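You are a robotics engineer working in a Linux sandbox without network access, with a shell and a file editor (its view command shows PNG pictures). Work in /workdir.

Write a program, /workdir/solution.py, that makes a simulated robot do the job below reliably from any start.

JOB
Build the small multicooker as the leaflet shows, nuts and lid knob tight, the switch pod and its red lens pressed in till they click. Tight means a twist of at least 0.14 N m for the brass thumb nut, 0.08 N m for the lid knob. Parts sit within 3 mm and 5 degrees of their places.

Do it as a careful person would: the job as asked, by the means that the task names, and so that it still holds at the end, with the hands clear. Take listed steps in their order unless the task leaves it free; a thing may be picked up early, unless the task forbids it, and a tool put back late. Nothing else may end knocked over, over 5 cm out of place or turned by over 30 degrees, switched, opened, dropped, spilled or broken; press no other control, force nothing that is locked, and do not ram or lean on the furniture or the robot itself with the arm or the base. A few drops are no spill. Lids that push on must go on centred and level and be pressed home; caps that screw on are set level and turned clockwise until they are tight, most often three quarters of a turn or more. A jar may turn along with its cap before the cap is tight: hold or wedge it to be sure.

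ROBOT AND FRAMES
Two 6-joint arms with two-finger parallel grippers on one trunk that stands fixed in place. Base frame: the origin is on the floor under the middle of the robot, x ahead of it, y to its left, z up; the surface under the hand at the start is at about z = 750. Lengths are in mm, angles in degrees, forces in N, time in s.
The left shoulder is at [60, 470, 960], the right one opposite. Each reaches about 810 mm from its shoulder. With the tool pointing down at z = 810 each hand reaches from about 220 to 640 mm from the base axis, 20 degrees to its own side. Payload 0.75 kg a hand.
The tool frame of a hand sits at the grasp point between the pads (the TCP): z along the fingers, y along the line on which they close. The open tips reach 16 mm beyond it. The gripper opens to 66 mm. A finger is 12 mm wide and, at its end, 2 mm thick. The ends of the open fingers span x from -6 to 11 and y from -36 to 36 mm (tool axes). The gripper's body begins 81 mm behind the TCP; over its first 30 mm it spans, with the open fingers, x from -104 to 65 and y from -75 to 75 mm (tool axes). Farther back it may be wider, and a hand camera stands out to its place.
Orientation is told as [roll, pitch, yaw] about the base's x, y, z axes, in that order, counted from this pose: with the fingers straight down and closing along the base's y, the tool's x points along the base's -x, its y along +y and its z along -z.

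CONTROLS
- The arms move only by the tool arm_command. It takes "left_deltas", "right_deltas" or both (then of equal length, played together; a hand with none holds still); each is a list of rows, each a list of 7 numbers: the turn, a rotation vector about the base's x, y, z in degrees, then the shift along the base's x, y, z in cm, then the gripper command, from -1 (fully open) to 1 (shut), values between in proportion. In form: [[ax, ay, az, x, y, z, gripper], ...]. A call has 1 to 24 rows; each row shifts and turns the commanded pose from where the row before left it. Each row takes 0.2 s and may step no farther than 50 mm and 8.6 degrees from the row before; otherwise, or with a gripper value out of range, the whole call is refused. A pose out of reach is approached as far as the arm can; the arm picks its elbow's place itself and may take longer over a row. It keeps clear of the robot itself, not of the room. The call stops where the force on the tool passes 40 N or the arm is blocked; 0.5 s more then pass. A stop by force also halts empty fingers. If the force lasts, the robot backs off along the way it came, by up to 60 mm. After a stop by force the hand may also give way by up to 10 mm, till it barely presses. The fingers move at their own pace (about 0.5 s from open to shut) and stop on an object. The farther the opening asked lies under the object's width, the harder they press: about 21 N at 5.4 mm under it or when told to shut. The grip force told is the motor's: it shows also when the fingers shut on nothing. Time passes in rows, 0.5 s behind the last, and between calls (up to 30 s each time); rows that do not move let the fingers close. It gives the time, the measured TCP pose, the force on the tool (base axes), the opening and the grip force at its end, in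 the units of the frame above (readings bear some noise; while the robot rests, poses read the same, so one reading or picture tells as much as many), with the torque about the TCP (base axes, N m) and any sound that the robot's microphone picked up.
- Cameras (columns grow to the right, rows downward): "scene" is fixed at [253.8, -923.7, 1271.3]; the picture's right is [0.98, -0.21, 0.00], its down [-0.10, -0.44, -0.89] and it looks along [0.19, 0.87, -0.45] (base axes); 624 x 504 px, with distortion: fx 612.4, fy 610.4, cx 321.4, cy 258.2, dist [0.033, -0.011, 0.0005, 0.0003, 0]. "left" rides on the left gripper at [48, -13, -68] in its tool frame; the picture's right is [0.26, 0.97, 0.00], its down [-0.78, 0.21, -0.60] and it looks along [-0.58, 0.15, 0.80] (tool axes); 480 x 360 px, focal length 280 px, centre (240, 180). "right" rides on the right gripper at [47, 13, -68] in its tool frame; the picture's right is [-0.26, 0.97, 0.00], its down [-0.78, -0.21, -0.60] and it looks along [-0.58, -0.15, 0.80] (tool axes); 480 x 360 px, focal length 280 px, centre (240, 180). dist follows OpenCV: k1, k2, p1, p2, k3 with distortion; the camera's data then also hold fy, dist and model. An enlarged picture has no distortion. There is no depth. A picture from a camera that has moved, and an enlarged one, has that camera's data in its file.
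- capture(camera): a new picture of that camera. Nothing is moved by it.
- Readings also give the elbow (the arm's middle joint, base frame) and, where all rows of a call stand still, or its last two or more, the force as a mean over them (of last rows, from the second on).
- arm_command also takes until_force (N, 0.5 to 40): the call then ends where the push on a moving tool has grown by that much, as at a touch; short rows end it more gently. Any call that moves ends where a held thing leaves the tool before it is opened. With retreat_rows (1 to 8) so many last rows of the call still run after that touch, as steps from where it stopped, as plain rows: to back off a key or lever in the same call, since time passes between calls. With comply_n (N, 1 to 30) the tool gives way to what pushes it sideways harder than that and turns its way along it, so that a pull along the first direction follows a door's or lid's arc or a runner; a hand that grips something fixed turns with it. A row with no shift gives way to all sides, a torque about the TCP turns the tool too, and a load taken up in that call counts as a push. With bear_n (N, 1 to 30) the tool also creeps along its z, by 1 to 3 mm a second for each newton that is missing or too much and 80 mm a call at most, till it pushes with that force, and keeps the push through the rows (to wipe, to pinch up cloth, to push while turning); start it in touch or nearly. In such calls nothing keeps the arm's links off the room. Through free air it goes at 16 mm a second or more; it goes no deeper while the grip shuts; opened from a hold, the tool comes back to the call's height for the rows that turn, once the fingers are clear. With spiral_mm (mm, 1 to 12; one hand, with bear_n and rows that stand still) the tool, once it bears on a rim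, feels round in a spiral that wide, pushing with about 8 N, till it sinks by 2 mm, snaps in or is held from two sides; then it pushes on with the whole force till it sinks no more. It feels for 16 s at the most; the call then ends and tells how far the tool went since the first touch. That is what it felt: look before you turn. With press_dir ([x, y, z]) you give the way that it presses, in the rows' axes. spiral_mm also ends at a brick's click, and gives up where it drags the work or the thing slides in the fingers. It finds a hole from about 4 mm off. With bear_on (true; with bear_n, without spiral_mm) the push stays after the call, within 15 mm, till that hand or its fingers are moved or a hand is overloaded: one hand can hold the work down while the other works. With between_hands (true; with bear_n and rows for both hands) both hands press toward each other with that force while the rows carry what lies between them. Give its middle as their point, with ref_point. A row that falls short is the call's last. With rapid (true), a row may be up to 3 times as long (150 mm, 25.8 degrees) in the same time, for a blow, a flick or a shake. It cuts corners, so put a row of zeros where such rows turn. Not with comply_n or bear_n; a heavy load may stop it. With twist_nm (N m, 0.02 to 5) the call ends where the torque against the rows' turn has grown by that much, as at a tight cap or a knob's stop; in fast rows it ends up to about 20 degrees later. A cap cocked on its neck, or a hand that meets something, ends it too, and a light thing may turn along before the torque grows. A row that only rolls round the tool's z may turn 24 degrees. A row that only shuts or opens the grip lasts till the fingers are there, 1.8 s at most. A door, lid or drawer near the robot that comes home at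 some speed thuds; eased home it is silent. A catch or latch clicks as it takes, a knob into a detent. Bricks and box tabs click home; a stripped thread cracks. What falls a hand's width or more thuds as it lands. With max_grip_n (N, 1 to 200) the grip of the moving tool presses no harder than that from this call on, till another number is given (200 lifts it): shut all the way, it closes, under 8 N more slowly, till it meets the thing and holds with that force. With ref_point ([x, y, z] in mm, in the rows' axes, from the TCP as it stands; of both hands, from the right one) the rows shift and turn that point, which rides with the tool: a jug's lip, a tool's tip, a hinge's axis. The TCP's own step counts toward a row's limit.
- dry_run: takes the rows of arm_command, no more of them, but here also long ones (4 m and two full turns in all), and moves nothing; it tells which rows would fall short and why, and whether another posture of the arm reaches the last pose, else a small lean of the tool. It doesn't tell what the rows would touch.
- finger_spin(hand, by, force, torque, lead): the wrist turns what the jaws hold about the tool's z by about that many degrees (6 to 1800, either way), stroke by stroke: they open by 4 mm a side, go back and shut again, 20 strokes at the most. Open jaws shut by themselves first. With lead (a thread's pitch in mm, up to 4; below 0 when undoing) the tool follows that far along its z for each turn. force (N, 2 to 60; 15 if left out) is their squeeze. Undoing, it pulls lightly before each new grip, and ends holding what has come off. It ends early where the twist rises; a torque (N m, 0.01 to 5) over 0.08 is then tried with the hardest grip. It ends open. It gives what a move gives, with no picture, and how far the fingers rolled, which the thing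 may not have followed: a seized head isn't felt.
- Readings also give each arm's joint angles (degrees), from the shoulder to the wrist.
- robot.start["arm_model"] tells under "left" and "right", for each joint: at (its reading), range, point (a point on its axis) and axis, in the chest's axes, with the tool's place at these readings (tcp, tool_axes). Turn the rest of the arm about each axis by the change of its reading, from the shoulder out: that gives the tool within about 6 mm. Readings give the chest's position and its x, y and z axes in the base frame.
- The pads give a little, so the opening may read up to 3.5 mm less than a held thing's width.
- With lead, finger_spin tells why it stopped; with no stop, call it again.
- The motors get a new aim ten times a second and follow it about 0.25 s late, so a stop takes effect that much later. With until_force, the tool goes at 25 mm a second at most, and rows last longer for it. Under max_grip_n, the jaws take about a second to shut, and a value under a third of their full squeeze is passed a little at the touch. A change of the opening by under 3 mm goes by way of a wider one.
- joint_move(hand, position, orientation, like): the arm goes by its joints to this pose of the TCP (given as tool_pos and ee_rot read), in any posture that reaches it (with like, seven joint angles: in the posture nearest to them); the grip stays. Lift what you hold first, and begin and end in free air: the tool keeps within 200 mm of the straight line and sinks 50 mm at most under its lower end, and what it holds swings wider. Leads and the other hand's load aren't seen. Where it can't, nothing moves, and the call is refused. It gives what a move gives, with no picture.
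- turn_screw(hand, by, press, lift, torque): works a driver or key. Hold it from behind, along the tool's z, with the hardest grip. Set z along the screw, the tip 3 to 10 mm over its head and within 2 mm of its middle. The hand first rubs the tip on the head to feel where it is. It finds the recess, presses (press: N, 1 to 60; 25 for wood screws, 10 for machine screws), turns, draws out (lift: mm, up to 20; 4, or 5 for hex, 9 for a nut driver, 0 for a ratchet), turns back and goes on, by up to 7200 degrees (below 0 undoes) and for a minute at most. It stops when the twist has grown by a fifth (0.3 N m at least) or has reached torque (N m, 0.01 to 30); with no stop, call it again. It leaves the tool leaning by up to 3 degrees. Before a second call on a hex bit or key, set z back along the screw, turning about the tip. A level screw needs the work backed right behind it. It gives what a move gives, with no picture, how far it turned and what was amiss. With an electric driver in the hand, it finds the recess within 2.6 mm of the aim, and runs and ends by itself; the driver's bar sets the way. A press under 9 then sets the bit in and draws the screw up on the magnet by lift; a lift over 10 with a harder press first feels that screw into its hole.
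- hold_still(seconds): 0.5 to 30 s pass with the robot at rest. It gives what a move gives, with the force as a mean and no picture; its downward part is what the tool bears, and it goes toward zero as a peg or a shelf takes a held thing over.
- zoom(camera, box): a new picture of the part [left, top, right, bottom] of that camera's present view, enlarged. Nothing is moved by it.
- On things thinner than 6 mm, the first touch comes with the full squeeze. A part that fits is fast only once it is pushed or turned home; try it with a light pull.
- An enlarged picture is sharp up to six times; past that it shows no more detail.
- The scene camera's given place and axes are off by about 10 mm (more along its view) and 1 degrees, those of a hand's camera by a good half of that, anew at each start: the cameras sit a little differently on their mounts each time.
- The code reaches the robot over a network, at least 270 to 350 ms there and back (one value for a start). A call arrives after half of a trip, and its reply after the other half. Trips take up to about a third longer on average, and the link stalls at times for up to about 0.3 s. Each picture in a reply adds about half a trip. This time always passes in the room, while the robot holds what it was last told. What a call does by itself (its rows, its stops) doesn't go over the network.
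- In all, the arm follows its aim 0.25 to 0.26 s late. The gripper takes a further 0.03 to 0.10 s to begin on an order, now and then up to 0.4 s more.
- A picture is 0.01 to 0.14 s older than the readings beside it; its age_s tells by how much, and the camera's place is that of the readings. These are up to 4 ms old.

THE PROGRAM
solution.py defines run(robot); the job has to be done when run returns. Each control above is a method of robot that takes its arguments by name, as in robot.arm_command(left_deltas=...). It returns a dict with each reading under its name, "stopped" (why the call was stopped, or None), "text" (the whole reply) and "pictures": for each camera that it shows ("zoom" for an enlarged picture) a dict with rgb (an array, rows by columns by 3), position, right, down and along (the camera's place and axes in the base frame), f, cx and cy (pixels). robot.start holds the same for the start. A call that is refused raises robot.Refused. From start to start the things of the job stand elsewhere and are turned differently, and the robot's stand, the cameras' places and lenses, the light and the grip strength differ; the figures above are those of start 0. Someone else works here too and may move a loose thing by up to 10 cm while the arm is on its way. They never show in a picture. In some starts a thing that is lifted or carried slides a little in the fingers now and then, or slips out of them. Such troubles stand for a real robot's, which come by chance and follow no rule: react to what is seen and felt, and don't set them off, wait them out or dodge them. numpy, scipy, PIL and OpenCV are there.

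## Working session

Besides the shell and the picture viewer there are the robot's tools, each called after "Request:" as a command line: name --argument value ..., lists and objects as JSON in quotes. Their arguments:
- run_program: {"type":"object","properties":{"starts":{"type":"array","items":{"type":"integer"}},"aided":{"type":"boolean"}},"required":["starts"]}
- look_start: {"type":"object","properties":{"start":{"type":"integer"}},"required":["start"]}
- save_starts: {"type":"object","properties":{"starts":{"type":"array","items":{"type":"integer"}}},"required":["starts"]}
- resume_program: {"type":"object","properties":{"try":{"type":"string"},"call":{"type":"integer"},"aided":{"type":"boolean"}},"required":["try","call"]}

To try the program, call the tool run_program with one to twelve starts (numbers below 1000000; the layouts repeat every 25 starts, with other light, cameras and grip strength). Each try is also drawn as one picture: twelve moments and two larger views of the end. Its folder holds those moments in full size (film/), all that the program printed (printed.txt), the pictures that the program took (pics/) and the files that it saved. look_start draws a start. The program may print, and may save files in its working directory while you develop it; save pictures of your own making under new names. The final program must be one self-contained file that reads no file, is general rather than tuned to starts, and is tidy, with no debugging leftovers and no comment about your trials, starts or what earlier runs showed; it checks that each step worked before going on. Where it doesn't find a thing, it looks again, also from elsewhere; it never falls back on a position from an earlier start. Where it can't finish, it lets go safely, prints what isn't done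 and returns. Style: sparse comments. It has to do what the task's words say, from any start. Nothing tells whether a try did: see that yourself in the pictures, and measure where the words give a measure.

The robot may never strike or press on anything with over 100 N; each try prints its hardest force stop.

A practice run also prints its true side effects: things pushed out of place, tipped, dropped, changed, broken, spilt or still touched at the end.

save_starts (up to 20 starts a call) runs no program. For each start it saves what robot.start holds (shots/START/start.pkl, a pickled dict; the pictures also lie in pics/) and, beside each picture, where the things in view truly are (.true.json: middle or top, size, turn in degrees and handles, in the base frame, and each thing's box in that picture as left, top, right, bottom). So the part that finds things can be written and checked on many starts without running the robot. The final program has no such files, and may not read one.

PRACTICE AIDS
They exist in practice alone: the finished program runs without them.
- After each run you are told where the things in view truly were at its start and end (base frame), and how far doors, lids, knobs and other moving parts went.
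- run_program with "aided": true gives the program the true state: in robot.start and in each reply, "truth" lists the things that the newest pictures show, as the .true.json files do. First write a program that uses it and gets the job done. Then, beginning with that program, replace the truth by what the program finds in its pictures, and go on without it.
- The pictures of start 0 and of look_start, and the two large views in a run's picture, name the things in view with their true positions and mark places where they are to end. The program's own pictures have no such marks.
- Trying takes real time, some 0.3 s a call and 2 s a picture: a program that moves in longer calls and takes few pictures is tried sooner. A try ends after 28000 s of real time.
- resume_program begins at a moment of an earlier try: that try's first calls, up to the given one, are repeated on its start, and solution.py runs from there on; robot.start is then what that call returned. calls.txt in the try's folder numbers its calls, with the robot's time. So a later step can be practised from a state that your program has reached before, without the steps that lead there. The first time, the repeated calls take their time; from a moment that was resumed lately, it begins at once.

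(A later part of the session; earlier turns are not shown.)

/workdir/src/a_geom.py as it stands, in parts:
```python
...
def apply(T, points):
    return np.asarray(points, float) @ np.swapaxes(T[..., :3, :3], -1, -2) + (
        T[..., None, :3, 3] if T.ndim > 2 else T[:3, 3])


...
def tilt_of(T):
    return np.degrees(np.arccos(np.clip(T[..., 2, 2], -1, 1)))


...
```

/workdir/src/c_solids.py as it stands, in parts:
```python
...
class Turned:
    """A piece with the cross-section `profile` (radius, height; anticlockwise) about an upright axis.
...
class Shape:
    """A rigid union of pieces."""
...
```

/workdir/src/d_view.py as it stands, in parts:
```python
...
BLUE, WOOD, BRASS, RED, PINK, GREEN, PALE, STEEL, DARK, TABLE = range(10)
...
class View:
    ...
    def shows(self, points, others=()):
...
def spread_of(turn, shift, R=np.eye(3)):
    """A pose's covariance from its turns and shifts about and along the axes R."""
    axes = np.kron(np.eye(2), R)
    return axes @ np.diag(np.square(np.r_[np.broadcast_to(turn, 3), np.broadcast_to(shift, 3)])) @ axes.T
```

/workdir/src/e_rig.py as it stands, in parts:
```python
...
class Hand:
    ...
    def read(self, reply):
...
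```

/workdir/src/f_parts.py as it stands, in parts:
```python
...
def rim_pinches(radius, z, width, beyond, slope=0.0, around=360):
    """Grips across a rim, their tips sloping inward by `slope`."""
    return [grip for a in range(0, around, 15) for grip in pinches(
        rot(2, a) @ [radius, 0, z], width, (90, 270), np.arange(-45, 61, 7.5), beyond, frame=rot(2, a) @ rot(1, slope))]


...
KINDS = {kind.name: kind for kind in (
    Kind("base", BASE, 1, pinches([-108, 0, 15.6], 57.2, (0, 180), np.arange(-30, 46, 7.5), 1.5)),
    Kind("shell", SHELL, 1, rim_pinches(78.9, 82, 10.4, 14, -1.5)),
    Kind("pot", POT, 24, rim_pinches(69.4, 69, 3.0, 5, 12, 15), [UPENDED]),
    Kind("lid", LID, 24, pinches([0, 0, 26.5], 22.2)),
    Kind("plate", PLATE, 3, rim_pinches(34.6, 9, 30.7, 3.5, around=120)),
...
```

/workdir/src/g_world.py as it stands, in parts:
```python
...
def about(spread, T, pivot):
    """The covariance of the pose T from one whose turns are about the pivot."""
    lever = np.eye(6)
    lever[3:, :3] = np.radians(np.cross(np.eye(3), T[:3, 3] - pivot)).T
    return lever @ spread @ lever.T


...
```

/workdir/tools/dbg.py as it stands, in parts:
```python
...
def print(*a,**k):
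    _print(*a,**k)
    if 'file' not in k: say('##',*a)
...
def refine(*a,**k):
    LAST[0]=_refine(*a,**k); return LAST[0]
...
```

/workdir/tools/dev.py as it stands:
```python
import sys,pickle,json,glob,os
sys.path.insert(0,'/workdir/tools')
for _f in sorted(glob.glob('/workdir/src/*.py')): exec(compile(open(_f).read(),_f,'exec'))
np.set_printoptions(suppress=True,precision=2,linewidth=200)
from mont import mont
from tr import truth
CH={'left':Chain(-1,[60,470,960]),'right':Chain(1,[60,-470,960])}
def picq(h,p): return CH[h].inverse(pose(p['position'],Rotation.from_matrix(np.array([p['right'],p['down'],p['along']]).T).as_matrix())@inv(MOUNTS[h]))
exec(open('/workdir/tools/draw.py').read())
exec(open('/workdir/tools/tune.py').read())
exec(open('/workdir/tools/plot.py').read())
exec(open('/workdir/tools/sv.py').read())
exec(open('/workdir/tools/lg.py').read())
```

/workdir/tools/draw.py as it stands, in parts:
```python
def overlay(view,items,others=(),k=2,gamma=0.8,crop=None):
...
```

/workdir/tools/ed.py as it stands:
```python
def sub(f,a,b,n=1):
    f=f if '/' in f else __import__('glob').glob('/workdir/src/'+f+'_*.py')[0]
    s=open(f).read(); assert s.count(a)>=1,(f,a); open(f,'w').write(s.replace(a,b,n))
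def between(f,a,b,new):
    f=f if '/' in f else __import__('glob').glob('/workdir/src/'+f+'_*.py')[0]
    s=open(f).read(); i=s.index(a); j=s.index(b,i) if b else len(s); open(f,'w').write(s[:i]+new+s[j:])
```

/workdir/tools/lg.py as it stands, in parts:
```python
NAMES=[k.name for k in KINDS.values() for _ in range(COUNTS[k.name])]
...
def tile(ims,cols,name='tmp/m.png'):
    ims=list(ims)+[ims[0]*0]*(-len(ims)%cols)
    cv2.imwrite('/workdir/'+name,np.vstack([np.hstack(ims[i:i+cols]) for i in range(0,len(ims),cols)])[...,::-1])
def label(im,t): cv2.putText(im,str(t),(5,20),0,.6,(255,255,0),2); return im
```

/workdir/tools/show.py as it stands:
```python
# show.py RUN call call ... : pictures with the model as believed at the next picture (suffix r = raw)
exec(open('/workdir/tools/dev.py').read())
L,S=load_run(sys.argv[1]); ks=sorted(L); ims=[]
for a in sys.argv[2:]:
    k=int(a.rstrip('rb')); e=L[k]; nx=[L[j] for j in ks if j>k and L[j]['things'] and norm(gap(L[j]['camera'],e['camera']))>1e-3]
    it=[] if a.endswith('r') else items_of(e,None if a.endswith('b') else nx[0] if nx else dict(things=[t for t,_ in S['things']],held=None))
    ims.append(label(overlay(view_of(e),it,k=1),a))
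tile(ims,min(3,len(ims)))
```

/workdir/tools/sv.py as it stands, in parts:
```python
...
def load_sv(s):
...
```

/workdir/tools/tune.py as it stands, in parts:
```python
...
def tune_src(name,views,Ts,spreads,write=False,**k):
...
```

```bash
cd /workdir && cat src/c_solids.py && cat tools/lg.py tools/tune.py tools/draw.py
```

```text
# ---------------------------------------------------------------- solids

def ring_points(radius, z, count):
    a = np.radians((np.arange(count) + 0.5) * 360 / count)
    return np.c_[radius * np.cos(a), radius * np.sin(a), np.full(count, z)]


class Turned:
    """A piece with the cross-section `profile` (radius, height; anticlockwise) about an upright axis.

    A corner given with a third number is rounded by that radius.
    """

    def __init__(self, colour, profile, at=(0, 0)):
        self.colour, self.profile, self.at = colour, profile, np.r_[at, 0.0]
        corners, sharp = [], []
        for before, corner, after in zip(profile[-1:] + profile[:-1], profile, profile[1:] + profile[:1]):
            p = np.array(corner[:2], float)
            a, b = unit(np.array(before[:2]) - p), unit(np.array(after[:2]) - p)
            if len(corner) == 3:
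                corners += [p + corner[2] * a, p + 0.29 * corner[2] * (a + b), p + corner[2] * b]
                sharp += [False, True, False]
            else:
                corners.append(p)
                sharp.append(a @ b > -0.85)
        self.start = np.array(corners)
        self.run = np.roll(self.start, -1, 0) - self.start
        self.normal = unit(self.run[:, ::-1] * [1, -1])
        self.faces = 2 * self.start[:, 0] + self.run[:, 0] > 0
        low, high, radius = self.start[:, 1].min(), self.start[:, 1].max(), self.start[:, 0].max()
        self.centre, self.radius = self.at + EZ * (low + high) / 2, np.hypot(radius, (high - low) / 2)
        self.spacing = np.clip(radius / 6, 0.8, 4)
        edges, skin = [], []
        for k, (r, z) in enumerate(self.start):
            if r > 0:
                count = int(2 * np.pi * r / self.spacing) + 4
                out = ring_points(1, 0, count)
                sides = [out * n[0] + EZ * n[1] for n in self.normal[[k - 1, k]]]
                edges.append(np.c_[self.at + ring_points(r, z, count), np.cross(EZ, out) * 2 * np.pi * r / count,
                                   sides[0], sides[1], np.full(count, sharp[k])])
            for r, z in self.stations(k, 2 * self.spacing) if self.faces[k] and norm(self.run[k]) > 1.5 else ():
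                count = int(np.pi * r / self.spacing) + 3
                skin.append(np.c_[self.at + ring_points(r, z, count),
                                  ring_points(self.normal[k, 0], self.normal[k, 1], count)])
        self.edges, self.skin = np.vstack(edges), np.vstack(skin)
        self.flanks = np.array([np.r_[p, self.run[k] / len(ps), self.normal[k]] for k in np.nonzero(self.faces)[0]
                                for ps in [self.stations(k, self.spacing)] for p in ps if self.normal[k, 0] > 0.1])

    def moved(self, offset):
        return Turned(self.colour, [(r, z + offset[2], *rounded) for r, z, *rounded in self.profile], (self.at + offset)[:2])

    def stations(self, k, spacing):
        count = int(norm(self.run[k]) / spacing) + 1
        return self.start[k] + self.run[k] * ((np.arange(count) + 0.5) / count)[:, None]

    def limbs(self, eye):
        """Where the sight grazes the curved faces: points, their runs and normals."""
        e = eye - self.at
        r, z, dr, dz, nr, nz = np.tile(self.flanks.T, 2)
        cosine = (r + (z - e[2]) * nz / nr) / max(np.hypot(e[0], e[1]), 1e-6)
        a = np.arctan2(e[1], e[0]) + np.repeat([1, -1], len(self.flanks)) * np.arccos(np.clip(cosine, -1, 1))
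        c, s = np.cos(a), np.sin(a)
        return np.array([r * c + self.at[0], r * s + self.at[1], z, dr * c, dr * s, dz, nr * c, nr * s, nz]).T[np.abs(cosine) < 1]

    def blocks(self, points, eye):
        p, d = (points - self.at)[:, None], (eye - points)[:, None]
        (r0, z0), (dr, dz) = self.start[self.faces].T, self.run[self.faces].T
        dz = np.where(np.abs(dz) < 0.01, 0.01, dz)
        u, v = r0 + (p[..., 2] - z0) * dr / dz, d[..., 2] * dr / dz
        a = np.sum(d[..., :2] ** 2, -1) - v * v
        b = np.sum(d[..., :2] * p[..., :2], -1) - u * v
        square = b * b - a * (np.sum(p[..., :2] ** 2, -1) - u * u)
        t = (-b + np.array([1, -1])[:, None, None] * np.sqrt(np.abs(square))) / (a + 1e-12)
        share = (p[..., 2] + t * d[..., 2] - z0) / dz
        return np.any((square > 0) & (t > 0) & (t < 1) & (share >= 0) & (share <= 1), axis=(0, 2))

    def distance(self, points):
        p = points - self.at
        r, z = norm(p[:, :2])[:, None] - self.start[:, 0], p[:, 2:] - self.start[:, 1]
        dr, dz = self.run.T
        t = np.clip((r * dr + z * dz) / (dr * dr + dz * dz + 1e-9), 0, 1)
        nearest = np.sqrt(((r - t * dr) ** 2 + (z - t * dz) ** 2)[:, self.faces].min(1))
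        crossings = ((z < 0) != (z < dz)) & (r < dr * z / np.where(dz == 0, 1, dz))
        return np.where(crossings.sum(1) % 2, -nearest, nearest)


class Block:
    """A convex piece with flat sides, given by its corners."""

    def __init__(self, colour, corners, creases=True):
        self.colour, self.corners = colour, np.asarray(corners, float)
        hull = ConvexHull(self.corners)
        self.planes = np.unique(hull.equations.round(5), axis=0)
        self.low, self.high = self.corners.min(0), self.corners.max(0)
        self.centre, self.radius = (self.low + self.high) / 2, norm(self.high - self.low) / 2
        spacing = np.clip(self.radius / 12, 1, 2.5)
        edges, skin = [], []
        for k, (face, others) in enumerate(zip(hull.simplices, hull.neighbors)):
            normal, ends = hull.equations[k, :3], self.corners[face]
            for i, other in enumerate(others):
                a, b, beside = ends[i - 1], ends[i - 2], hull.equations[other, :3]
                count = int(norm(b - a) / spacing) + 1
                if other > k and normal @ beside < 0.9999:
                    edges += [np.r_[a + (b - a) * (j + 0.5) / count, (b - a) / count, normal, beside,
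                                    creases and normal @ beside < 0.85] for j in range(count)]
            count = int(norm(np.cross(ends[1] - ends[0], ends[2] - ends[0])) / (10 * spacing ** 2) + 0.7)
            for j in range(count):
                u, v = np.sqrt((j + 0.5) / count), (0.5 + 0.618 * j) % 1
                skin.append(np.r_[np.array([1 - u, u * v, u * (1 - v)]) @ ends, normal])
        self.edges, self.skin = np.array(edges), np.reshape(skin, (-1, 6))

    def moved(self, offset):
        return Block(self.colour, self.corners + offset)

    def limbs(self, eye):
        return np.zeros((0, 9))

    def blocks(self, points, eye):
        height = points @ self.planes[:, :3].T + self.planes[:, 3]
        rate = (eye - points) @ self.planes[:, :3].T + 1e-12
        t = -height / rate
        return np.where(rate < 0, t, 0).max(1).clip(0) < np.where(rate > 0, t, 1).min(1).clip(None, 1)

    def distance(self, points):
        outside = norm(np.maximum(np.maximum(self.low - points, points - self.high), 0))
        height = (points @ self.planes[:, :3].T + self.planes[:, 3]).max(1)
        return np.where(outside > 0, np.maximum(outside, height), height)


def box(colour, xs, ys, zs, turn=0.0, creases=True):
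    return Block(colour, np.array(list(itertools.product(xs, ys, zs))) @ rot(2, turn).T, creases)


def walls(colour, xs, ys, zs, thickness):
    """The four walls of an open box with these outer measures."""
    inner = (ys[0] + thickness, ys[1] - thickness)
    return [box(colour, (xs[0], xs[0] + thickness), ys, zs), box(colour, (xs[1] - thickness, xs[1]), ys, zs),
            box(colour, xs, (ys[0], inner[0]), zs), box(colour, xs, (inner[1], ys[1]), zs)]


class Shape:
    """A rigid union of pieces."""

    def __init__(self, *pieces):
        self.pieces = pieces
        edges = np.vstack([p.edges for p in pieces])
        self.points = np.vstack([edges[:, :3]] + [p.skin[:, :3] for p in pieces])
        self.centre = (self.points.min(0) + self.points.max(0)) / 2
        self.radius = norm(self.points - self.centre).max()
        signs = np.array([(1, 1), (1, -1), (-1, 1)])
        free = np.array([self.distance(edges[:, :3] + 0.15 * (a * edges[:, 6:9] + b * edges[:, 9:12])) > 0
                         for a, b in signs])
        sharp = edges[:, 12] > 0
        edges[sharp, 6:12] *= np.repeat(signs[free.argmax(0)], 3, 1)[sharp]
        self.edges = np.c_[edges, free.sum(0) - 2][np.where(sharp, free.sum(0) % 2 == 1, free[0])]
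        self.skin = np.vstack([p.skin for p in pieces])
        self.colours = np.concatenate([np.full(len(p.skin), p.colour) for p in pieces])

    def distance(self, points, within=np.inf):
        """Signed distances of the points; those over `within` may be told as that."""
        found = np.zeros(len(points)) + within
        for piece in self.pieces:
            near = np.nonzero(norm(points - piece.centre) < piece.radius + within)[0]
            if len(near):
                found[near] = np.minimum(found[near], piece.distance(points[near]))
        return found

    def blocks(self, points, eye):
        """Which of the points this shape hides from the eye."""
        hidden, sight = np.zeros(len(points), bool), unit(points - eye)
        for piece in self.pieces:
            along = sight @ (piece.centre - eye)
            near = np.nonzero(~hidden & (np.sum((piece.centre - eye) ** 2) - along ** 2 < piece.radius ** 2))[0]
            if len(near):
                hidden[near] = piece.blocks(points[near], eye)
        return hidden

    def lines(self, eye, up, most, framed):
        """The edges and limbs that show from the eye, of those that are `framed`.

        Each has a point, its run, a point just off the surface and, for a crease, the way in which
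        it gets brighter: faces that look upward are the lighter ones.
        """
        e = self.edges
        facing = [np.sum((eye - e[:, :3]) * e[:, k:k + 3], 1) > 0 for k in (6, 9)]
        apart = e[:, 6:9] - e[:, 9:12]
        lighter = apart * (e[:, 13] * (apart @ up) * facing[0] * facing[1])[:, None]
        found = np.c_[e[:, :6], unit(e[:, 6:9] + e[:, 9:12]), lighter][(facing[0] != facing[1]) | (facing[0] & (e[:, 12] > 0))]
        found = np.vstack([found] + [np.c_[limbs, 0 * limbs[:, :3]] for p in self.pieces for limbs in [p.limbs(eye)]])
        found = found[framed(found[:, :3])]
        stride = len(found) // most + 1
        found = found[::stride] * np.repeat([1, stride, 1, 1], 3)
        found[:, 6:9] = found[:, :3] + 0.25 * found[:, 6:9]
        return found[~self.blocks(found[:, 6:9], eye)]
NAMES=[k.name for k in KINDS.values() for _ in range(COUNTS[k.name])]
def load_run(d):
    d=glob.glob('/workdir/runs/'+d)[0]; L=pickle.load(open(d+'/log.pkl','rb')); out={}
    st=sorted(glob.glob(d+'/state_*.pkl'),key=lambda f:int(f.split('_')[-1][:-4])); S=pickle.load(open(st[-1],'rb')) if st else None
    fs=[f for f in sorted(glob.glob(d+'/pics/*.png'),key=lambda f:int(os.path.basename(f).split('_')[0])) if not os.path.basename(f).startswith('000')]
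    cs=[int(l.split()[0]) for l in open(d+'/calls.txt') if l.split()[-1] in ('capture','zoom')]
    m=dict(zip(cs[::-1],fs[::-1]))
    for e in L:
        if e['call'] in m: e['file']=m[e['call']]; e['dir']=d; out[e['call']]=e
    return out,S
def pic_of(e): return dict(rgb=np.ascontiguousarray(cv2.imread(e['file'])[...,::-1]),f=e['f'],cx=e['middle'][0],cy=e['middle'][1])
def view_of(e):
    v=View(pic_of(e),e['camera'],e['white'])
    if e['held'] is not None: v.hiders=[(FINGER,e['tool']@np.diag([1,s,1,1])@pose(EY*(e['opening']+1)/2)) for s in (1,-1)]
    else:
        for c in finger_corners(e['opening'],2.): v.cover(apply(e['tool'],c))
    return v
def items_of(e,nxt=None):
    Ts=list((nxt or e)['things'] or [])
    if e['held'] is not None: Ts[e['held']]=e['tool']@(nxt if nxt and nxt['held']==e['held'] else e)['hold']
    return [(KINDS[n].shape,T) for n,T in zip(NAMES,Ts) if T is not None]
def tile(ims,cols,name='tmp/m.png'):
    ims=list(ims)+[ims[0]*0]*(-len(ims)%cols)
    cv2.imwrite('/workdir/'+name,np.vstack([np.hstack(ims[i:i+cols]) for i in range(0,len(ims),cols)])[...,::-1])
def label(im,t): cv2.putText(im,str(t),(5,20),0,.6,(255,255,0),2); return im
import inspect
from scipy.spatial import cKDTree
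def coarse(shape,views,T,spread,n=1500,level=None,others=()):
    rng=np.random.default_rng(0); L=np.linalg.cholesky(spread+1e-9*np.eye(6))
    lines=[v.lines(shape,T,others) for v in views]
    for sc in (1,.5,.25):
        st=rng.normal(size=(n,6))@L.T*sc; st[0]=0
        P=pose(T[:3,3]+st[:,3:],Rotation.from_rotvec(st[:,:3],degrees=True).as_matrix()@T[:3,:3])
        s=0
        for v,l in zip(views,lines):
            if len(l)<3: continue
            lv=int(np.clip(np.round(np.log2(0.3*sc*np.sqrt(np.diag(spread)[3:].max())*v.scale(T[:3,3]))),0,4))
            a,b=v.support(l,T,st[:,3:],lv); s=s+a/b
        T=shifted(T,st[np.argmax(s),3:])
    return T
def tune(make,views,Ts,spreads,fixed=(),its=6,sig=1.0,others=None,start=None,wide=.5):
    par={k:p.default for k,p in inspect.signature(make).parameters.items()}; par.update(start or {}); p0=dict(par); names=[k for k in par if k not in fixed]
    G=list(Ts); Ts=list(Ts); n=len(names)
    for it in range(its):
        sh=make(**par); per=[make(**{**par,k:par[k]+.25}) for k in names]; rows=[]
        for k,v in enumerate(views):
            T=Ts[k]; L=v.lines(sh,T); sc=v.scale(apply(T,sh.centre)); fl=np.hypot(.55,.06*sc); w=min(max(fl,sc*wide*[1,.8,.6,.4,.2,0][min(it,5)]),10)
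            if len(L)<4: continue
            off,st,J,ln=v.probe(L,T,T[:3,3],2.5*w); J=J[:,:6]; D=np.zeros((len(L),n))
            for j,s2 in enumerate(per):
                L2=s2.lines(apply(inv(T),v.camera[:3,3]),T[2,:3],99999,lambda p:np.ones(len(p),bool)); key=lambda l:np.c_[l[:,:3],np.abs(unit(l[:,3:6]))]
                d,i=cKDTree(key(L2)).query(key(L)); dd=L2[i,:3]-L[:,:3]; t=unit(unit(L[:,3:6])+unit(L2[i,3:6])*np.sign(np.sum(L[:,3:6]*L2[i,3:6],1))[:,None]); dd-=t*np.sum(dd*t,1)[:,None]
                D[:,j]=np.sum(J[:,3:]*(dd@T[:3,:3].T),1)/.25*(norm(dd)<.6)
            F=np.zeros((len(L),n+6*len(views))); F[:,:n]=D; F[:,n+6*k:n+6*k+6]=J
            rows.append((off,st,F,np.minimum(ln/(4*fl),1),np.tile([w,fl],(len(L),1))))
        off,st,F,wt,wd=(np.concatenate(p) for p in zip(*rows))
        from scipy.linalg import block_diag
        prior=block_diag(np.eye(n)/sig**2,*[np.linalg.inv(s) for s in spreads]); x0=np.r_[[par[k]-p0[k] for k in names],np.concatenate([gap(g,t) for g,t in zip(G,Ts)])]
        ap=st**2/(st**2+2)*np.sqrt(st/(st.max(1,keepdims=True)+1e-6)); x=np.zeros(len(x0))
        for s in (1,1,.8,.7):
            w=np.maximum(wd[:,0]*s,wd[:,1]); m=off-(F@x)[:,None]; nr=np.exp(-.5*(m/w[:,None])**2)
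            b=ap*nr/((ap*nr).sum(1,keepdims=True)+.15)*(wt/w**2)[:,None]; H=F.T@(F*b.sum(1)[:,None])+prior
            x+=np.linalg.solve(H,F.T@(b*m).sum(1)-prior@(x0+x))
        for j,k in enumerate(names): par[k]+=x[j]
        Ts=[nudged(T,x[n+6*k:n+6*k+6]) for k,T in enumerate(Ts)]
    sd=np.sqrt(np.diag(np.linalg.inv(H)))
    print(make.__name__,', '.join(f'{k}={par[k]:.2f}'+('?' if sd[j]>.25 else '') for j,k in enumerate(names)))
    return make(**par),Ts,par
def camspread(v,T,a=.3,s=.5):
    A=np.eye(6); r=T[:3,3]-v.camera[:3,3]; A[3:,:3]=np.radians(np.cross(np.eye(3),r)).T
    return A@spread_of(a,s)@A.T
import re,ast
def tune_src(name,views,Ts,spreads,write=False,**k):
    src=open('/workdir/src/f_parts.py').read()
    node=[n for n in ast.parse(src).body if isinstance(n,ast.Assign) and getattr(n.targets[0],'id','')==name][0]
    text=ast.get_source_segment(src,node.value); lits=list(dict.fromkeys(re.findall(r'\d+\.\d+',text))); nm={l:'p'+l.replace('.','_') for l in lits}
    ns={}; exec('def %s_(%s): return %s'%(name,','.join(f'{nm[l]}={l}' for l in lits),re.sub(r'\d+\.\d+',lambda m:nm[m.group()],text)),globals(),ns)
    k['fixed']=[nm[l] for l in k.get('fixed',())]
    sh,Ts,par=tune(ns[name+'_'],views,Ts,spreads,**k)
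    return sh,Ts,re.sub(r'\d+\.\d+',lambda m:'%.2f'%par[nm[m.group()]],text)
def overlay(view,items,others=(),k=2,gamma=0.8,crop=None):
    im=cv2.resize((255*(view.rgb/255)**gamma).astype(np.uint8),None,fx=k,fy=k,interpolation=cv2.INTER_CUBIC)
    cols=[(255,0,0),(255,255,0),(255,0,255),(0,255,255),(255,128,0)]
    for n,(sh,T) in enumerate(items):
        L=view.lines(sh,T,list(others)+[it for m,it in enumerate(items) if m!=n])
        a=view.project(apply(T,L[:,:3]-0.15*L[:,3:6]))*k-.5; b=view.project(apply(T,L[:,:3]+0.15*L[:,3:6]))*k-.5
        for p,q in zip(a,b): cv2.line(im,tuple((p*16).astype(int).tolist()),tuple((q*16).astype(int).tolist()),cols[n%5],1,cv2.LINE_AA,4)
    if crop is not None:
        c=view.project(np.array(crop[0]))*k; w,h=crop[1]*k,crop[1]*k*3//4
        x0=int(np.clip(c[0]-w//2,0,im.shape[1]-w)); y0=int(np.clip(c[1]-h//2,0,im.shape[0]-h)); im=im[y0:y0+h,x0:x0+w]
    return np.ascontiguousarray(im)
```

```bash
cd /workdir && cat runs/028_start0/trace.txt; ls runs/028_start0 runs/028_start0/pics | head -80
```

```text
 217 ===== lens t=0 cpu=4 wall=1
 217 PICK lens left [250.  45. 760.] tilt 0 -> seat tilt 0
 220 travel left [248.  43. 837.] err [-0.1 -0.1 -0.6 -2.5 -0.3 -1.9]
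 222   search 0.70 share 0.84
 222 confirm lens True [-0.2 -0.   0.  -1.   0.  -0.2] tilt 0 drift [0. 0. 0. 0. 0. 0.]
 223   settle [-0.4 -0.3  0.6] 1
 226   settle [-0.9 -0.6 -0.7] 3
 227 picked True open 12.4 of 14.0
 229 travel left [307.  67. 858.] err [0.  0.2 0.1 0.4 0.1 0.4]
 231   size_up 0.77 len 260 [-0.4 -3.7 -0.  -1.7  0.2 -1.1] open 12.4
 231   cooker 0.53 len 4291 [ 0.4 -0.  -1.   0.9 -1.1 -1.5]
 231   parent 0.55 len 2258 [ 0.1 -0.2 -0.4 -0.5 -1.1 -0.1]
 233   size_up 0.83 len 272 [-1.  -5.9 -0.  -1.9  0.3 -1.5] open 12.4
 233   parent 0.57 len 1458 [ 0.  -0.4 -0.3 -0.3 -0.1 -0.4]
 235   size_up 0.86 len 255 [-1.3 -6.5 -0.  -1.8  0.3 -1.8] open 12.4
 235   parent 0.59 len 1441 [-0.3 -0.3 -0.2  0.3 -0.5 -0.3]
 235 lined up [ 0.4 -1.   0.   0.8 -0.9 11.7]
 236 SOUND ['heard: pop'] pop
 236   touch [-0.2 -0.  -0.3 -2.1 -1.   2.4] F [-0.2 -0.6  4.6]
 237   touch [-0.2 -0.  -0.4 -2.1 -1.   4.7] F [-3.1  0.6  7.1]
 238   touch [-0.2 -0.1  0.1 -2.2 -1.4  6.9] F [-3.   0.7 11. ]
 239   touch [-0.3 -0.3  0.  -2.3 -1.7  9.2] F [-4.4  1.7 17.8]
 240 SOUND ['heard: snap'] snap
 240   touch [-0.2 -0.2 -0.3 -2.9 -1.4 11.6] F [-4.9  5.  17.8]
 241   touch [-0.5 -0.1 -0.7 -3.1 -1.6 14.7] F [-6.3  5.2 20. ]
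 242   touch [-0.6 -0.2 -0.5 -3.  -1.9 17.5] F [-6.6  6.3 25.1]
 243   touch [-0.7 -0.4 -0.6 -2.9 -1.9 20.3] F [-7.8  9.8 29.3]
 245   touch [ 0.6  0.2 -0.2 -0.2  0.8 -1.1] F [-0.3  0.4 -2.7]
 248   cooker 0.51 len 7817 [ 0.7 -0.4  2.2 -0.8  4.9 -1. ]
 248 inspect 0.88 [-0.1 -0.8  0.  -0.2 -1.2 -1.8]
 248 built lens
 248 ===== pot t=493 cpu=10 wall=106
 248 PICK pot right [ 561. -160.  798.] tilt 11 -> seat tilt 12
 250 travel right [ 495. -117.  901.] err [ 0.3  0.  -0.2 -0.1 -0.3  2. ]
 251 confirm pot True [-0.6 -1.3 -0.   1.6 -0.4  1.1] tilt 0 drift [-0.   0.   0.  -0.2 -0.3 -0.1]
 252   settle [-0.9 -0.3  1.1] 1
 257   settle [ 1.2 -0.   0.9] 5
 258 picked True open 4.0 of 3.0
 259 travel right [370.  28. 963.] err [-0.8  0.5 -0.1 -2.6 -0.5 -6.3]
 260   size_up 0.47 len 988 [  6.7  -2.    0.9  -3.   -6.7 -16.4] open 4.0
 260   cooker 0.42 len 1874 [ 0.3 -0.1 -0.4  0.7 -0.7 -0.2]
 260   parent 0.62 len 581 [-0.7  0.1  0.  -2.4 -0.2  0. ]
 262   size_up 0.46 len 1011 [  7.   -1.7   1.3  -2.   -6.6 -18.7] open 4.0
 262   parent 0.78 len 560 [-0.5  0.2 -0.1  0.   0.9 -0.1]
 264   size_up 0.45 len 1025 [  7.3  -1.2   1.4  -1.2  -6.8 -19.5] open 4.0
 264   parent 0.73 len 528 [-0.5  0.2 -0.   0.3  0.1 -0.1]
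 266   size_up 0.43 len 1024 [  7.1  -1.4   1.4  -1.3  -6.6 -19.4] open 4.0
 266   parent 0.77 len 566 [-0.5  0.2 -0.  -0.   0.2 -0.1]
 267 lined up [-0.7  0.7 -0.  -1.  -2.7 57.5]
 268   touch [ -1.8   1.1  -0.1  -0.6  -4.  -13.5] F [ 6.6  8.9 -1.8]
 269   touch [ 0.2 -0.4 -0.3  1.1 -1.  11.5] F [2.2 2.8 9.8]
 270   wiggle 1.2 -2.0 [ 0.6 -0.5 -0.2  2.6  0.2  9.8] [3.3 4.3 9.1]
 271   wiggle 2.4 -2.0 [ 0.8 -0.7 -0.   2.5  0.7  9.6] [1.5 0.6 4.8]
 271 ## Setback: the pot does not go in
 271 ===== end t=547 cpu=16 wall=184
runs/028_start0:
calls.txt
film
film.png
joints.pkl
log.pkl
pics
printed.txt
solution.py
state_217.pkl
state_248.pkl
state_271.pkl
trace.txt

runs/028_start0/pics:
254_zoom.json
254_zoom.png
259_left.json
259_left.png
260_zoom.json
260_zoom.png
268_left.json
268_left.png
269_zoom.json
269_zoom.png
271_zoom.json
271_zoom.png
274_zoom.json
274_zoom.png
286_left.json
286_left.png
287_zoom.json
287_zoom.png
291_right.json
291_right.png
300_right.json
300_right.png
302_right.json
302_right.png
305_right.json
305_right.png
307_right.json
307_right.png
```

```bash
cd /workdir && python tools/show.py 028_start0 251r 260r 266r 251 260 248 && ls shots/0 shots/0/pics
```

```text
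shots/0:
pics
start.pkl

shots/0/pics:
000_left.json
000_left.png
000_left.true.json
000_right.json
000_right.png
000_right.true.json
000_scene.json
000_scene.png
000_scene.true.json
```

View /workdir/tmp/m.png

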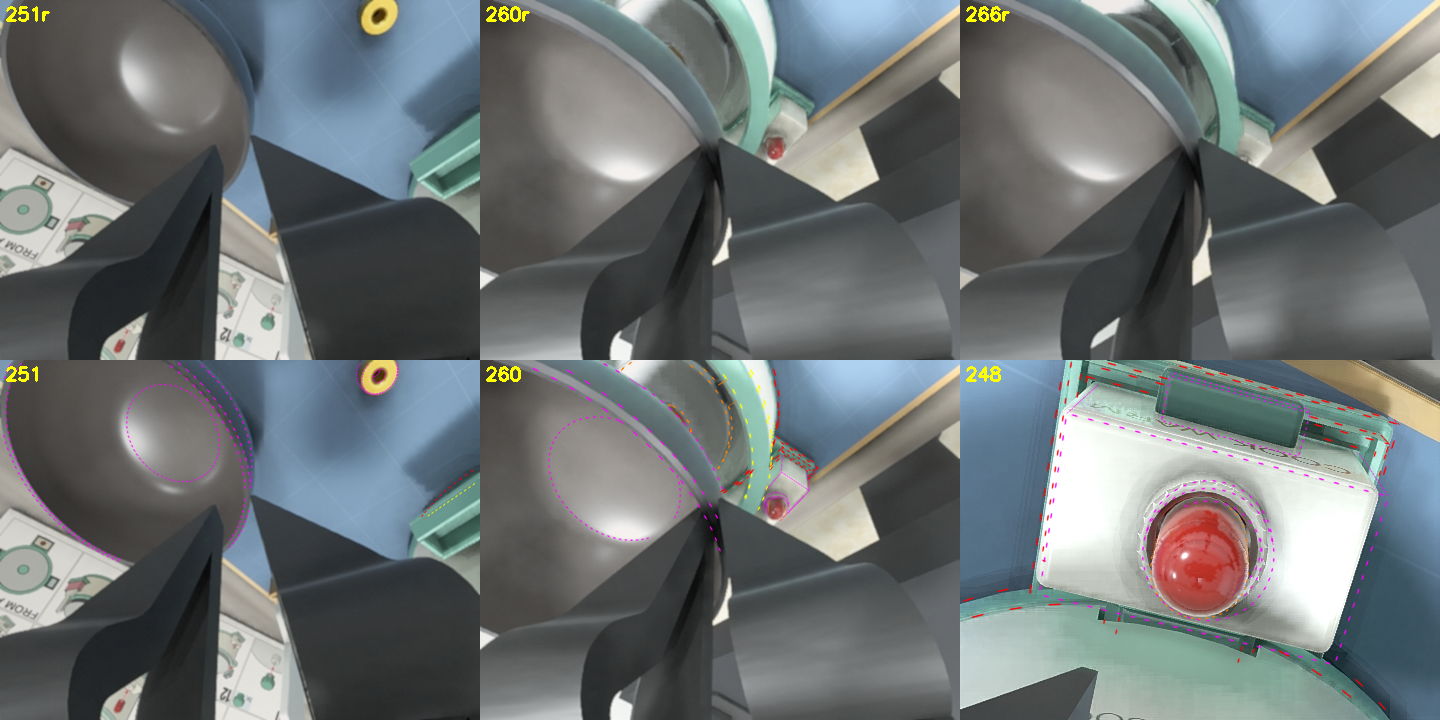

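```bash
cd /workdir && cat tmp/l10.py; cat tools/sv.py tools/tr.py; ls runs/010_start0/pics | wc -l; ls tmp | tr '\n' ' '
```

```text
exec(open('/workdir/tools/dev.py').read())
LOG,X=pickle.load(open('/workdir/runs/010_start0/log.pkl','rb')); cal=Calibration(CH); cal.x=X
FS=fingers(66,1.5)
def V(e): return View(e['pic'],e['T'],[(FS,e['T']@inv(cal.mount(e['h'])))])
def pairs(tag): return [(V(LOG[i]),V(LOG[i+1]),LOG[i]['ok']) for i in range(len(LOG)) if LOG[i]['tag']==tag]
OBJ={'spacer':('SPACER',(336,174,762),0),'spring':('SPRING',(495,175,762),0),'thermo':('THERMOSTAT',(387,153,762),0),'plate':('PLATE',(334,380,762),0),'shell':('SHELL',(535,328,762),0),'handle':('SHELL',(535,328,762),0),'base':('BASE',(450,29,762),0),'sock':('BASE',(450,29,762),0),'paddle':('PADDLE',(593,29,762),90),'nut':('NUT',(406,-258,762),0),'knob':('KNOB',(294,-154,762),0),'pot':('POT',(557,-160,762),0),'lid':('LID',(337,-390,762),0),'boss':('LID',(337,-390,762),0),'pod':('POD',(596,-304,762),78),'holder':('HOLDER',(613,-385,762),71),'cup':('CUP',(594,-439,750),-2),'wring':('FIXTURES',(450,29,762),0),'stand':('FIXTURES',(450,29,762),0)}
def fitall(tags,wide=4):
    name,p,yaw=OBJ[tags[0]]; sh=globals()[name]; P=sum((pairs(t) for t in tags),[]); T0=pose(p,rot(2,yaw))
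    sp=spread_of([.05,.05,1],[wide,wide,.1]); vs=[a for a,b,ok in P if ok]
    T1=refine(sh,vs,coarse(sh,vs,T0,sp),T0,sp).T; out=[]
    for a,b,ok in P:
        s=camspread(a,T1,.15 if ok else .4,.4 if ok else 1.5); f=refine(sh,[a,b],coarse(sh,[a,b],T1,s*3,500),T1,s,reach=.8); out.append((a,b,ok,f,s))
    return sh,T1,out
TN={'ceramic spacer':'spacer','coil spring':'spring','heating plate':'plate','round thermostat':'thermostat','cooker shell':'shell','small black pot':'pot','steel lid':'lid','drip cup':'cup','paddle holder':'holder','rice paddle':'paddle','brass thumb nut':'nut','switch pod':'pod','pilot lens':'lens','lid knob':'knob','cooker base':'base'}
def load_sv(s):
    L,X,P=pickle.load(open(f'/workdir/tmp/sv{s}.pkl','rb')); cal=Calibration(CH); cal.x=X; cal.P=P
    white={h:np.median(np.log(np.vstack([e['pic']['rgb'][mat_pixels(e['pic']['rgb'].astype(np.float32))] for e in L if e['h']==h])+4.),0) for h in CH}
    V=[]
    for e in L:
        C=e['T'] if e['T'] is not None else cal.camera(e['h'],e['q'])[0]
        v=View(e['pic'],C,white[e['h']]); V.append(v)
        for p in finger_corners(66,3): v.cover(apply(C@inv(cal.mount(e['h'])),p))
    return V,cal
import json
def truth(s):
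    T={}
    for c in ('scene','left','right'):
        for t in json.load(open(f'/workdir/shots/{s}/pics/000_{c}.true.json'))['things']:
            T[(t['name'],tuple(t['centre']))]=t
    return list(T.values())
326
a.py b.py base.pkl c.py chk.py col.pkl d.py e.py e1.py e2.py e3.py e4.py e5.py e6.py ed1.py f.py ff.py fits.pkl fr.py fr2.py fr3.py g.py j.py j2.py j3.py j4.py j_015_start0.pkl j_015_start2.pkl j_015_start4.pkl l10.py l6.pkl l9.py m.png m1.png m1.png.pkl m2.png m2.png.pkl m3.png m_nut.png m_spacer.png m_spring.png m_thermostat.png matloc.py mods.py nonuts.py o1.txt o2.txt p.py q.py r.py sv0.pkl sv1.pkl sv10.pkl sv11.pkl sv2.pkl sv3.pkl sv4.pkl sv5.pkl sv6.pkl sv7.pkl sv8.pkl sv9.pkl t.py t2.py t3.py w0.pkl w1.pkl w10.pkl w11.pkl w2.pkl w3.pkl w4.pkl w5.pkl w6.pkl w7.pkl w8.pkl w9.pkl x1all.py 
```

View /workdir/shots/0/pics/000_scene.png

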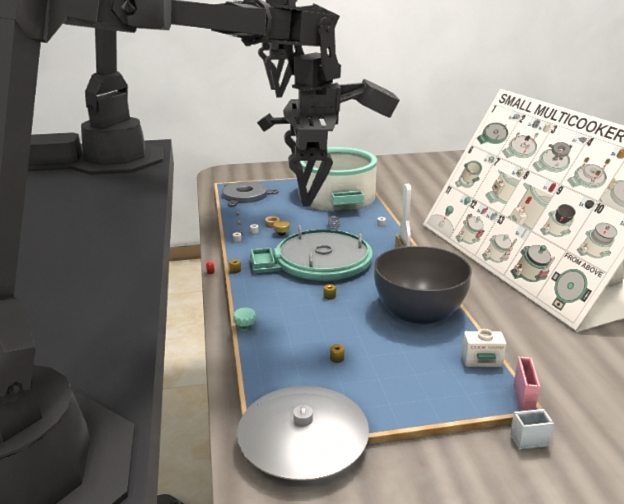

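```bash
cd /workdir && cat tmp/c.py | head -30; cat > tools/tsv.py <<'E'
# tsv.py kind [fix=..]: tune a shape on the survey views of layouts 0-11
exec(open('/workdir/tools/dev.py').read())
name=sys.argv[1]; kind=KINDS[name]; V=[];TS=[];SP=[];TAG=[]; args=sys.argv[2:]
fix=[x for a in args if a.startswith('fix=') for x in a[4:].split(',')]
for s in range(12):
    views,cal=load_sv(s); W=pickle.load(open(f'/workdir/tmp/w{s}.pkl','rb'))
    Ts=W[1]
    for i,n in enumerate(NAMES):
        T=Ts[i]
        if n!=name or T is None or tilt_of(T)>2: continue
        others=[(KINDS[m].shape,U) for j,(m,U) in enumerate(zip(NAMES,Ts)) if j!=i and U is not None]
        for k,v in enumerate(views):
            if v.shows(apply(T,kind.shape.points[::10]),others).mean()<.75: continue
            v.hiders=others; sp=about(spread_of([.2,.2,.5],[1,1,.3]),T,apply(T,kind.middle))
            V.append(v); TS.append(T); SP.append(sp); TAG.append('%d:%d'%(s,k))
pick=np.unique(np.linspace(0,len(V)-1,min(len(V),24)).astype(int)); V,TS,SP,TAG=([x[i] for i in pick] for x in (V,TS,SP,TAG))
sh,Ts,text=tune_src(name.upper(),V,TS,SP,fixed=fix,wide=1.5,sig=2.,its=8); print(text); print(len(V),np.round([refine(sh,[v],T,T,s,reach=.5).share for v,T,s in zip(V,Ts,SP)],2))
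pick=np.unique(np.linspace(0,len(V)-1,min(len(V),6)).astype(int))
tile([label(overlay(V[i],[(sh,Ts[i])],k=2,crop=(apply(Ts[i],kind.middle),240)),TAG[i]) for i in pick],3)
E
python - <<'E'
import pickle
w=pickle.load(open('/workdir/tmp/w0.pkl','rb')); print(type(w),len(w),[type(x) for x in w])
E
```

```text
import time; t0=time.time()
exec(open('/workdir/tools/dev.py').read())
print('load',time.time()-t0,{k:len(v.grips) for k,v in KINDS.items()})
for s in map(int,sys.argv[1:]):
    V,cal=load_sv(s); W=World(find_mat(V,cal.x[30:])); print('start',s,'origin',W.origin); TR=truth(s); t00=time.time()
    for t in W.things:
        t0=time.time(); m,T=detect(W,t,V,*((W.origin+[148,0,0],30) if t.kind.name=="paddle" else ())); t.T=T if m>.2 else None
        c=[u for u in TR if TN.get(u['name'])==t.kind.name]
        if T is None: print('  %-10s none'%t.kind.name,[u['centre'] for u in c]); continue
        mid=apply(T,t.shape.centre); u=min(c,key=lambda u:norm(mid-u['centre'])) if c else None
        print('  %-10s %.2f'%(t.kind.name,m),mid.round(),'tilt %.0f'%tilt_of(T),'%.1fs'%(time.time()-t0),*(((mid-u['centre']).round(1),u['tilt'],'yaw %.0f'%wrap(heading(T[:3,0])-u['yaw']-90,360/t.kind.turns) if not t.kind.round else '') if u else ()))
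    print('time',time.time()-t00); pickle.dump((W.origin,[t.T for t in W.things]),open(f'tmp/w{s}.pkl','wb'))
<class 'tuple'> 2 [<class 'numpy.ndarray'>, <class 'list'>]
```

```bash
cd /workdir && python - <<'E'
exec(open('tools/ed.py').read())
between('f','POT = Shape','LID = Shape','''POT = Shape(Turned(DARK, [(0, 0), (34.0, 0), (45.0, 3.9), (54.0, 11), (62.0, 23), (67.5, 39), (70.3, 57), (71.7, 76), (68.7, 76),
                          (67, 57), (64, 39), (59, 25), (52, 14), (43, 7), (33, 3), (0, 3)]))
''')
E
python tools/tsv.py pot fix=3.9
```

```text
Traceback (most recent call last):
  File "/workdir/tools/tsv.py", line 17, in <module>
    sh,Ts,text=tune_src(name.upper(),V,TS,SP,fixed=fix,wide=1.5,sig=2.,its=8); print(text); print(len(V),np.round([refine(sh,[v],T,T,s,reach=.5).share for v,T,s in zip(V,Ts,SP)],2))
               ~~~~~~~~^^^^^^^^^^^^^^^^^^^^^^^^^^^^^^^^^^^^^^^^^^^^^^^^^^^^^^
  File "<string>", line 54, in tune_src
  File "<string>", line 27, in tune
IndexError: index 0 is out of bounds for axis 0 with size 0
```

View /workdir/tmp/m.png

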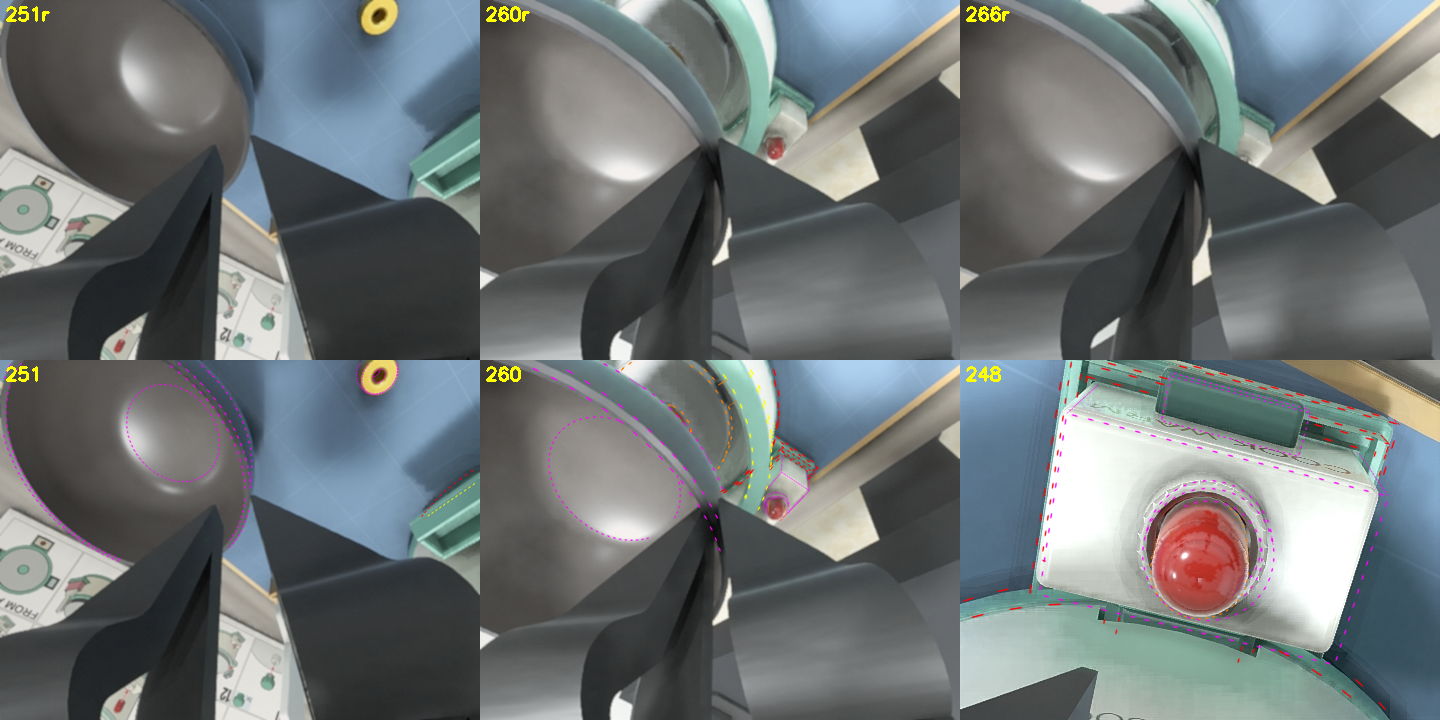

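```bash
cd /workdir && sed -e 's/^sh,Ts,text=tune_src.*$/exec(open("tmp\/model.py").read()); sh,Ts,par=tune(model,V,TS,SP,fixed=fix,wide=1.5,sig=2.,its=8); print(len(V),np.round([refine(sh,[v],T,T,s,reach=.5).share for v,T,s in zip(V,Ts,SP)],2))/' tools/tsv.py > tools/tsv2.py && cat > tmp/model.py <<'E'
def model(r0=34.,r1=45.,r2=54.,r3=62.,r4=67.5,r5=70.3,r6=71.7,h=76.,t=3.):
    o=[(r0,0),(r1,4),(r2,11),(r3,23),(r4,39),(r5,57),(r6,h)]
    return Shape(Turned(DARK,[(0,0)]+o+[(r6-t,h)]+[(67,57),(60,39),(54,25),(46,15),(36,8),(25,4),(0,3)]))
E
python tools/tsv2.py pot
```

```text
model r0=34.00?, r1=43.01, r2=50.16, r3=56.84, r4=64.54, r5=70.22, r6=70.98, h=77.41, t=2.98
24 [0.59 0.66 0.76 0.6  0.7  0.66 0.5  0.94 0.52 0.69 0.69 0.69 0.9  0.69 0.66 0.6  0.73 0.77 0.66 0.72 0.62 0.67 0.75 0.63]
```

View /workdir/tmp/m.png

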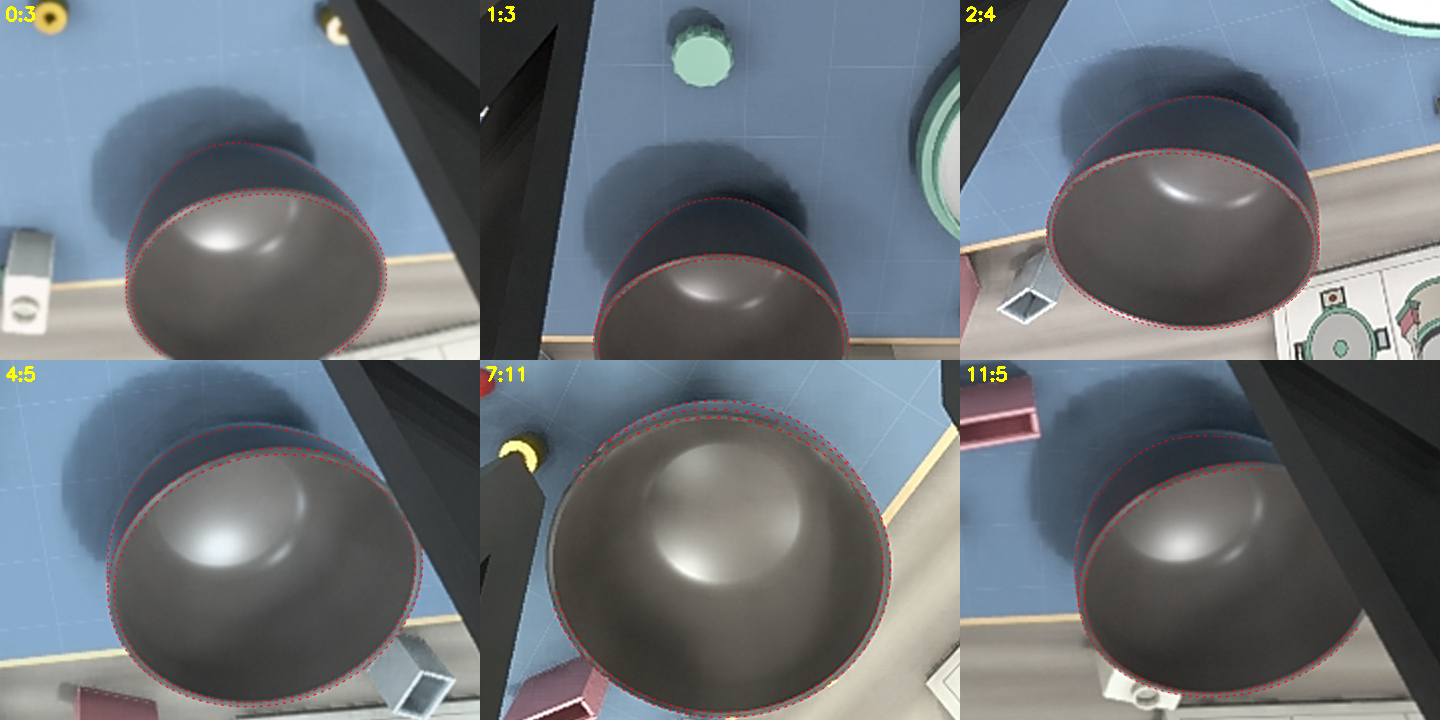

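```bash
cd /workdir && python - <<'E'
exec(open('tools/ed.py').read())
between('f','POT = Shape','LID = Shape','''POT = Shape(Turned(DARK, [(0, 0), (34.0, 0), (43.0, 4), (50.2, 11), (56.8, 23), (64.5, 39), (69.9, 57), (71.3, 76.5), (68.3, 76.5),
                          (66.9, 57), (61.6, 40), (54, 24), (47.6, 13), (41, 6.6), (33, 3), (0, 3)]))
''')
sub('f','rim_pinches(69.4, 69, 3.0, 5, 12, 15)','rim_pinches(69.3, 70, 3.0, 4, 4, 15)')
E
python tools/tn.py lens '02[678]_start0' held; cp tmp/m.png tmp/m1.png; python tools/tn.py pod '02[678]_start0' held; python - <<'E'
import cv2,numpy as np
a=cv2.imread('/workdir/tmp/m1.png'); b=cv2.imread('/workdir/tmp/m.png'); cv2.imwrite('/workdir/tmp/m.png',np.vstack([a,b]))
E
```

```text
LENS_ p7_0=6.92, p0_6=0.76, p16_0=15.73, p6_0=6.31, p18_5=17.55, p3_5=3.43, p20_4=20.44
Shape(Turned(RED, [(0, 0), (6.92, 0, 0.76), (6.92, 15.73), (6.31, 17.55), (3.43, 20.44), (0, 21)]))
10 [0.73 0.65 0.63 0.67 0.64 0.68 0.61 0.58 0.59 0.66]
POD_ p14_0=13.82, p25_0=24.91, p39_5=39.22, p8_2=8.40, p10_0=10.05, p45_5=45.77, p20_9=20.63, p11_7=11.88, p18_0=17.12, p23_0=22.71
Shape(box(PALE, (-13.82, 13.82), (-24.91, 24.91), (0, 39.22)),
            Turned(PALE, [(8.40, 39.22), (10.05, 39.22), (10.05, 45.77), (8.40, 45.77)]),
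            box(GREEN, (-20.63, -13.82), (-11.88, 11.88), (17.12, 22.71)))
9 [0.54 0.61 0.65 0.57 0.74 0.66 0.64 0.62 0.63]
```

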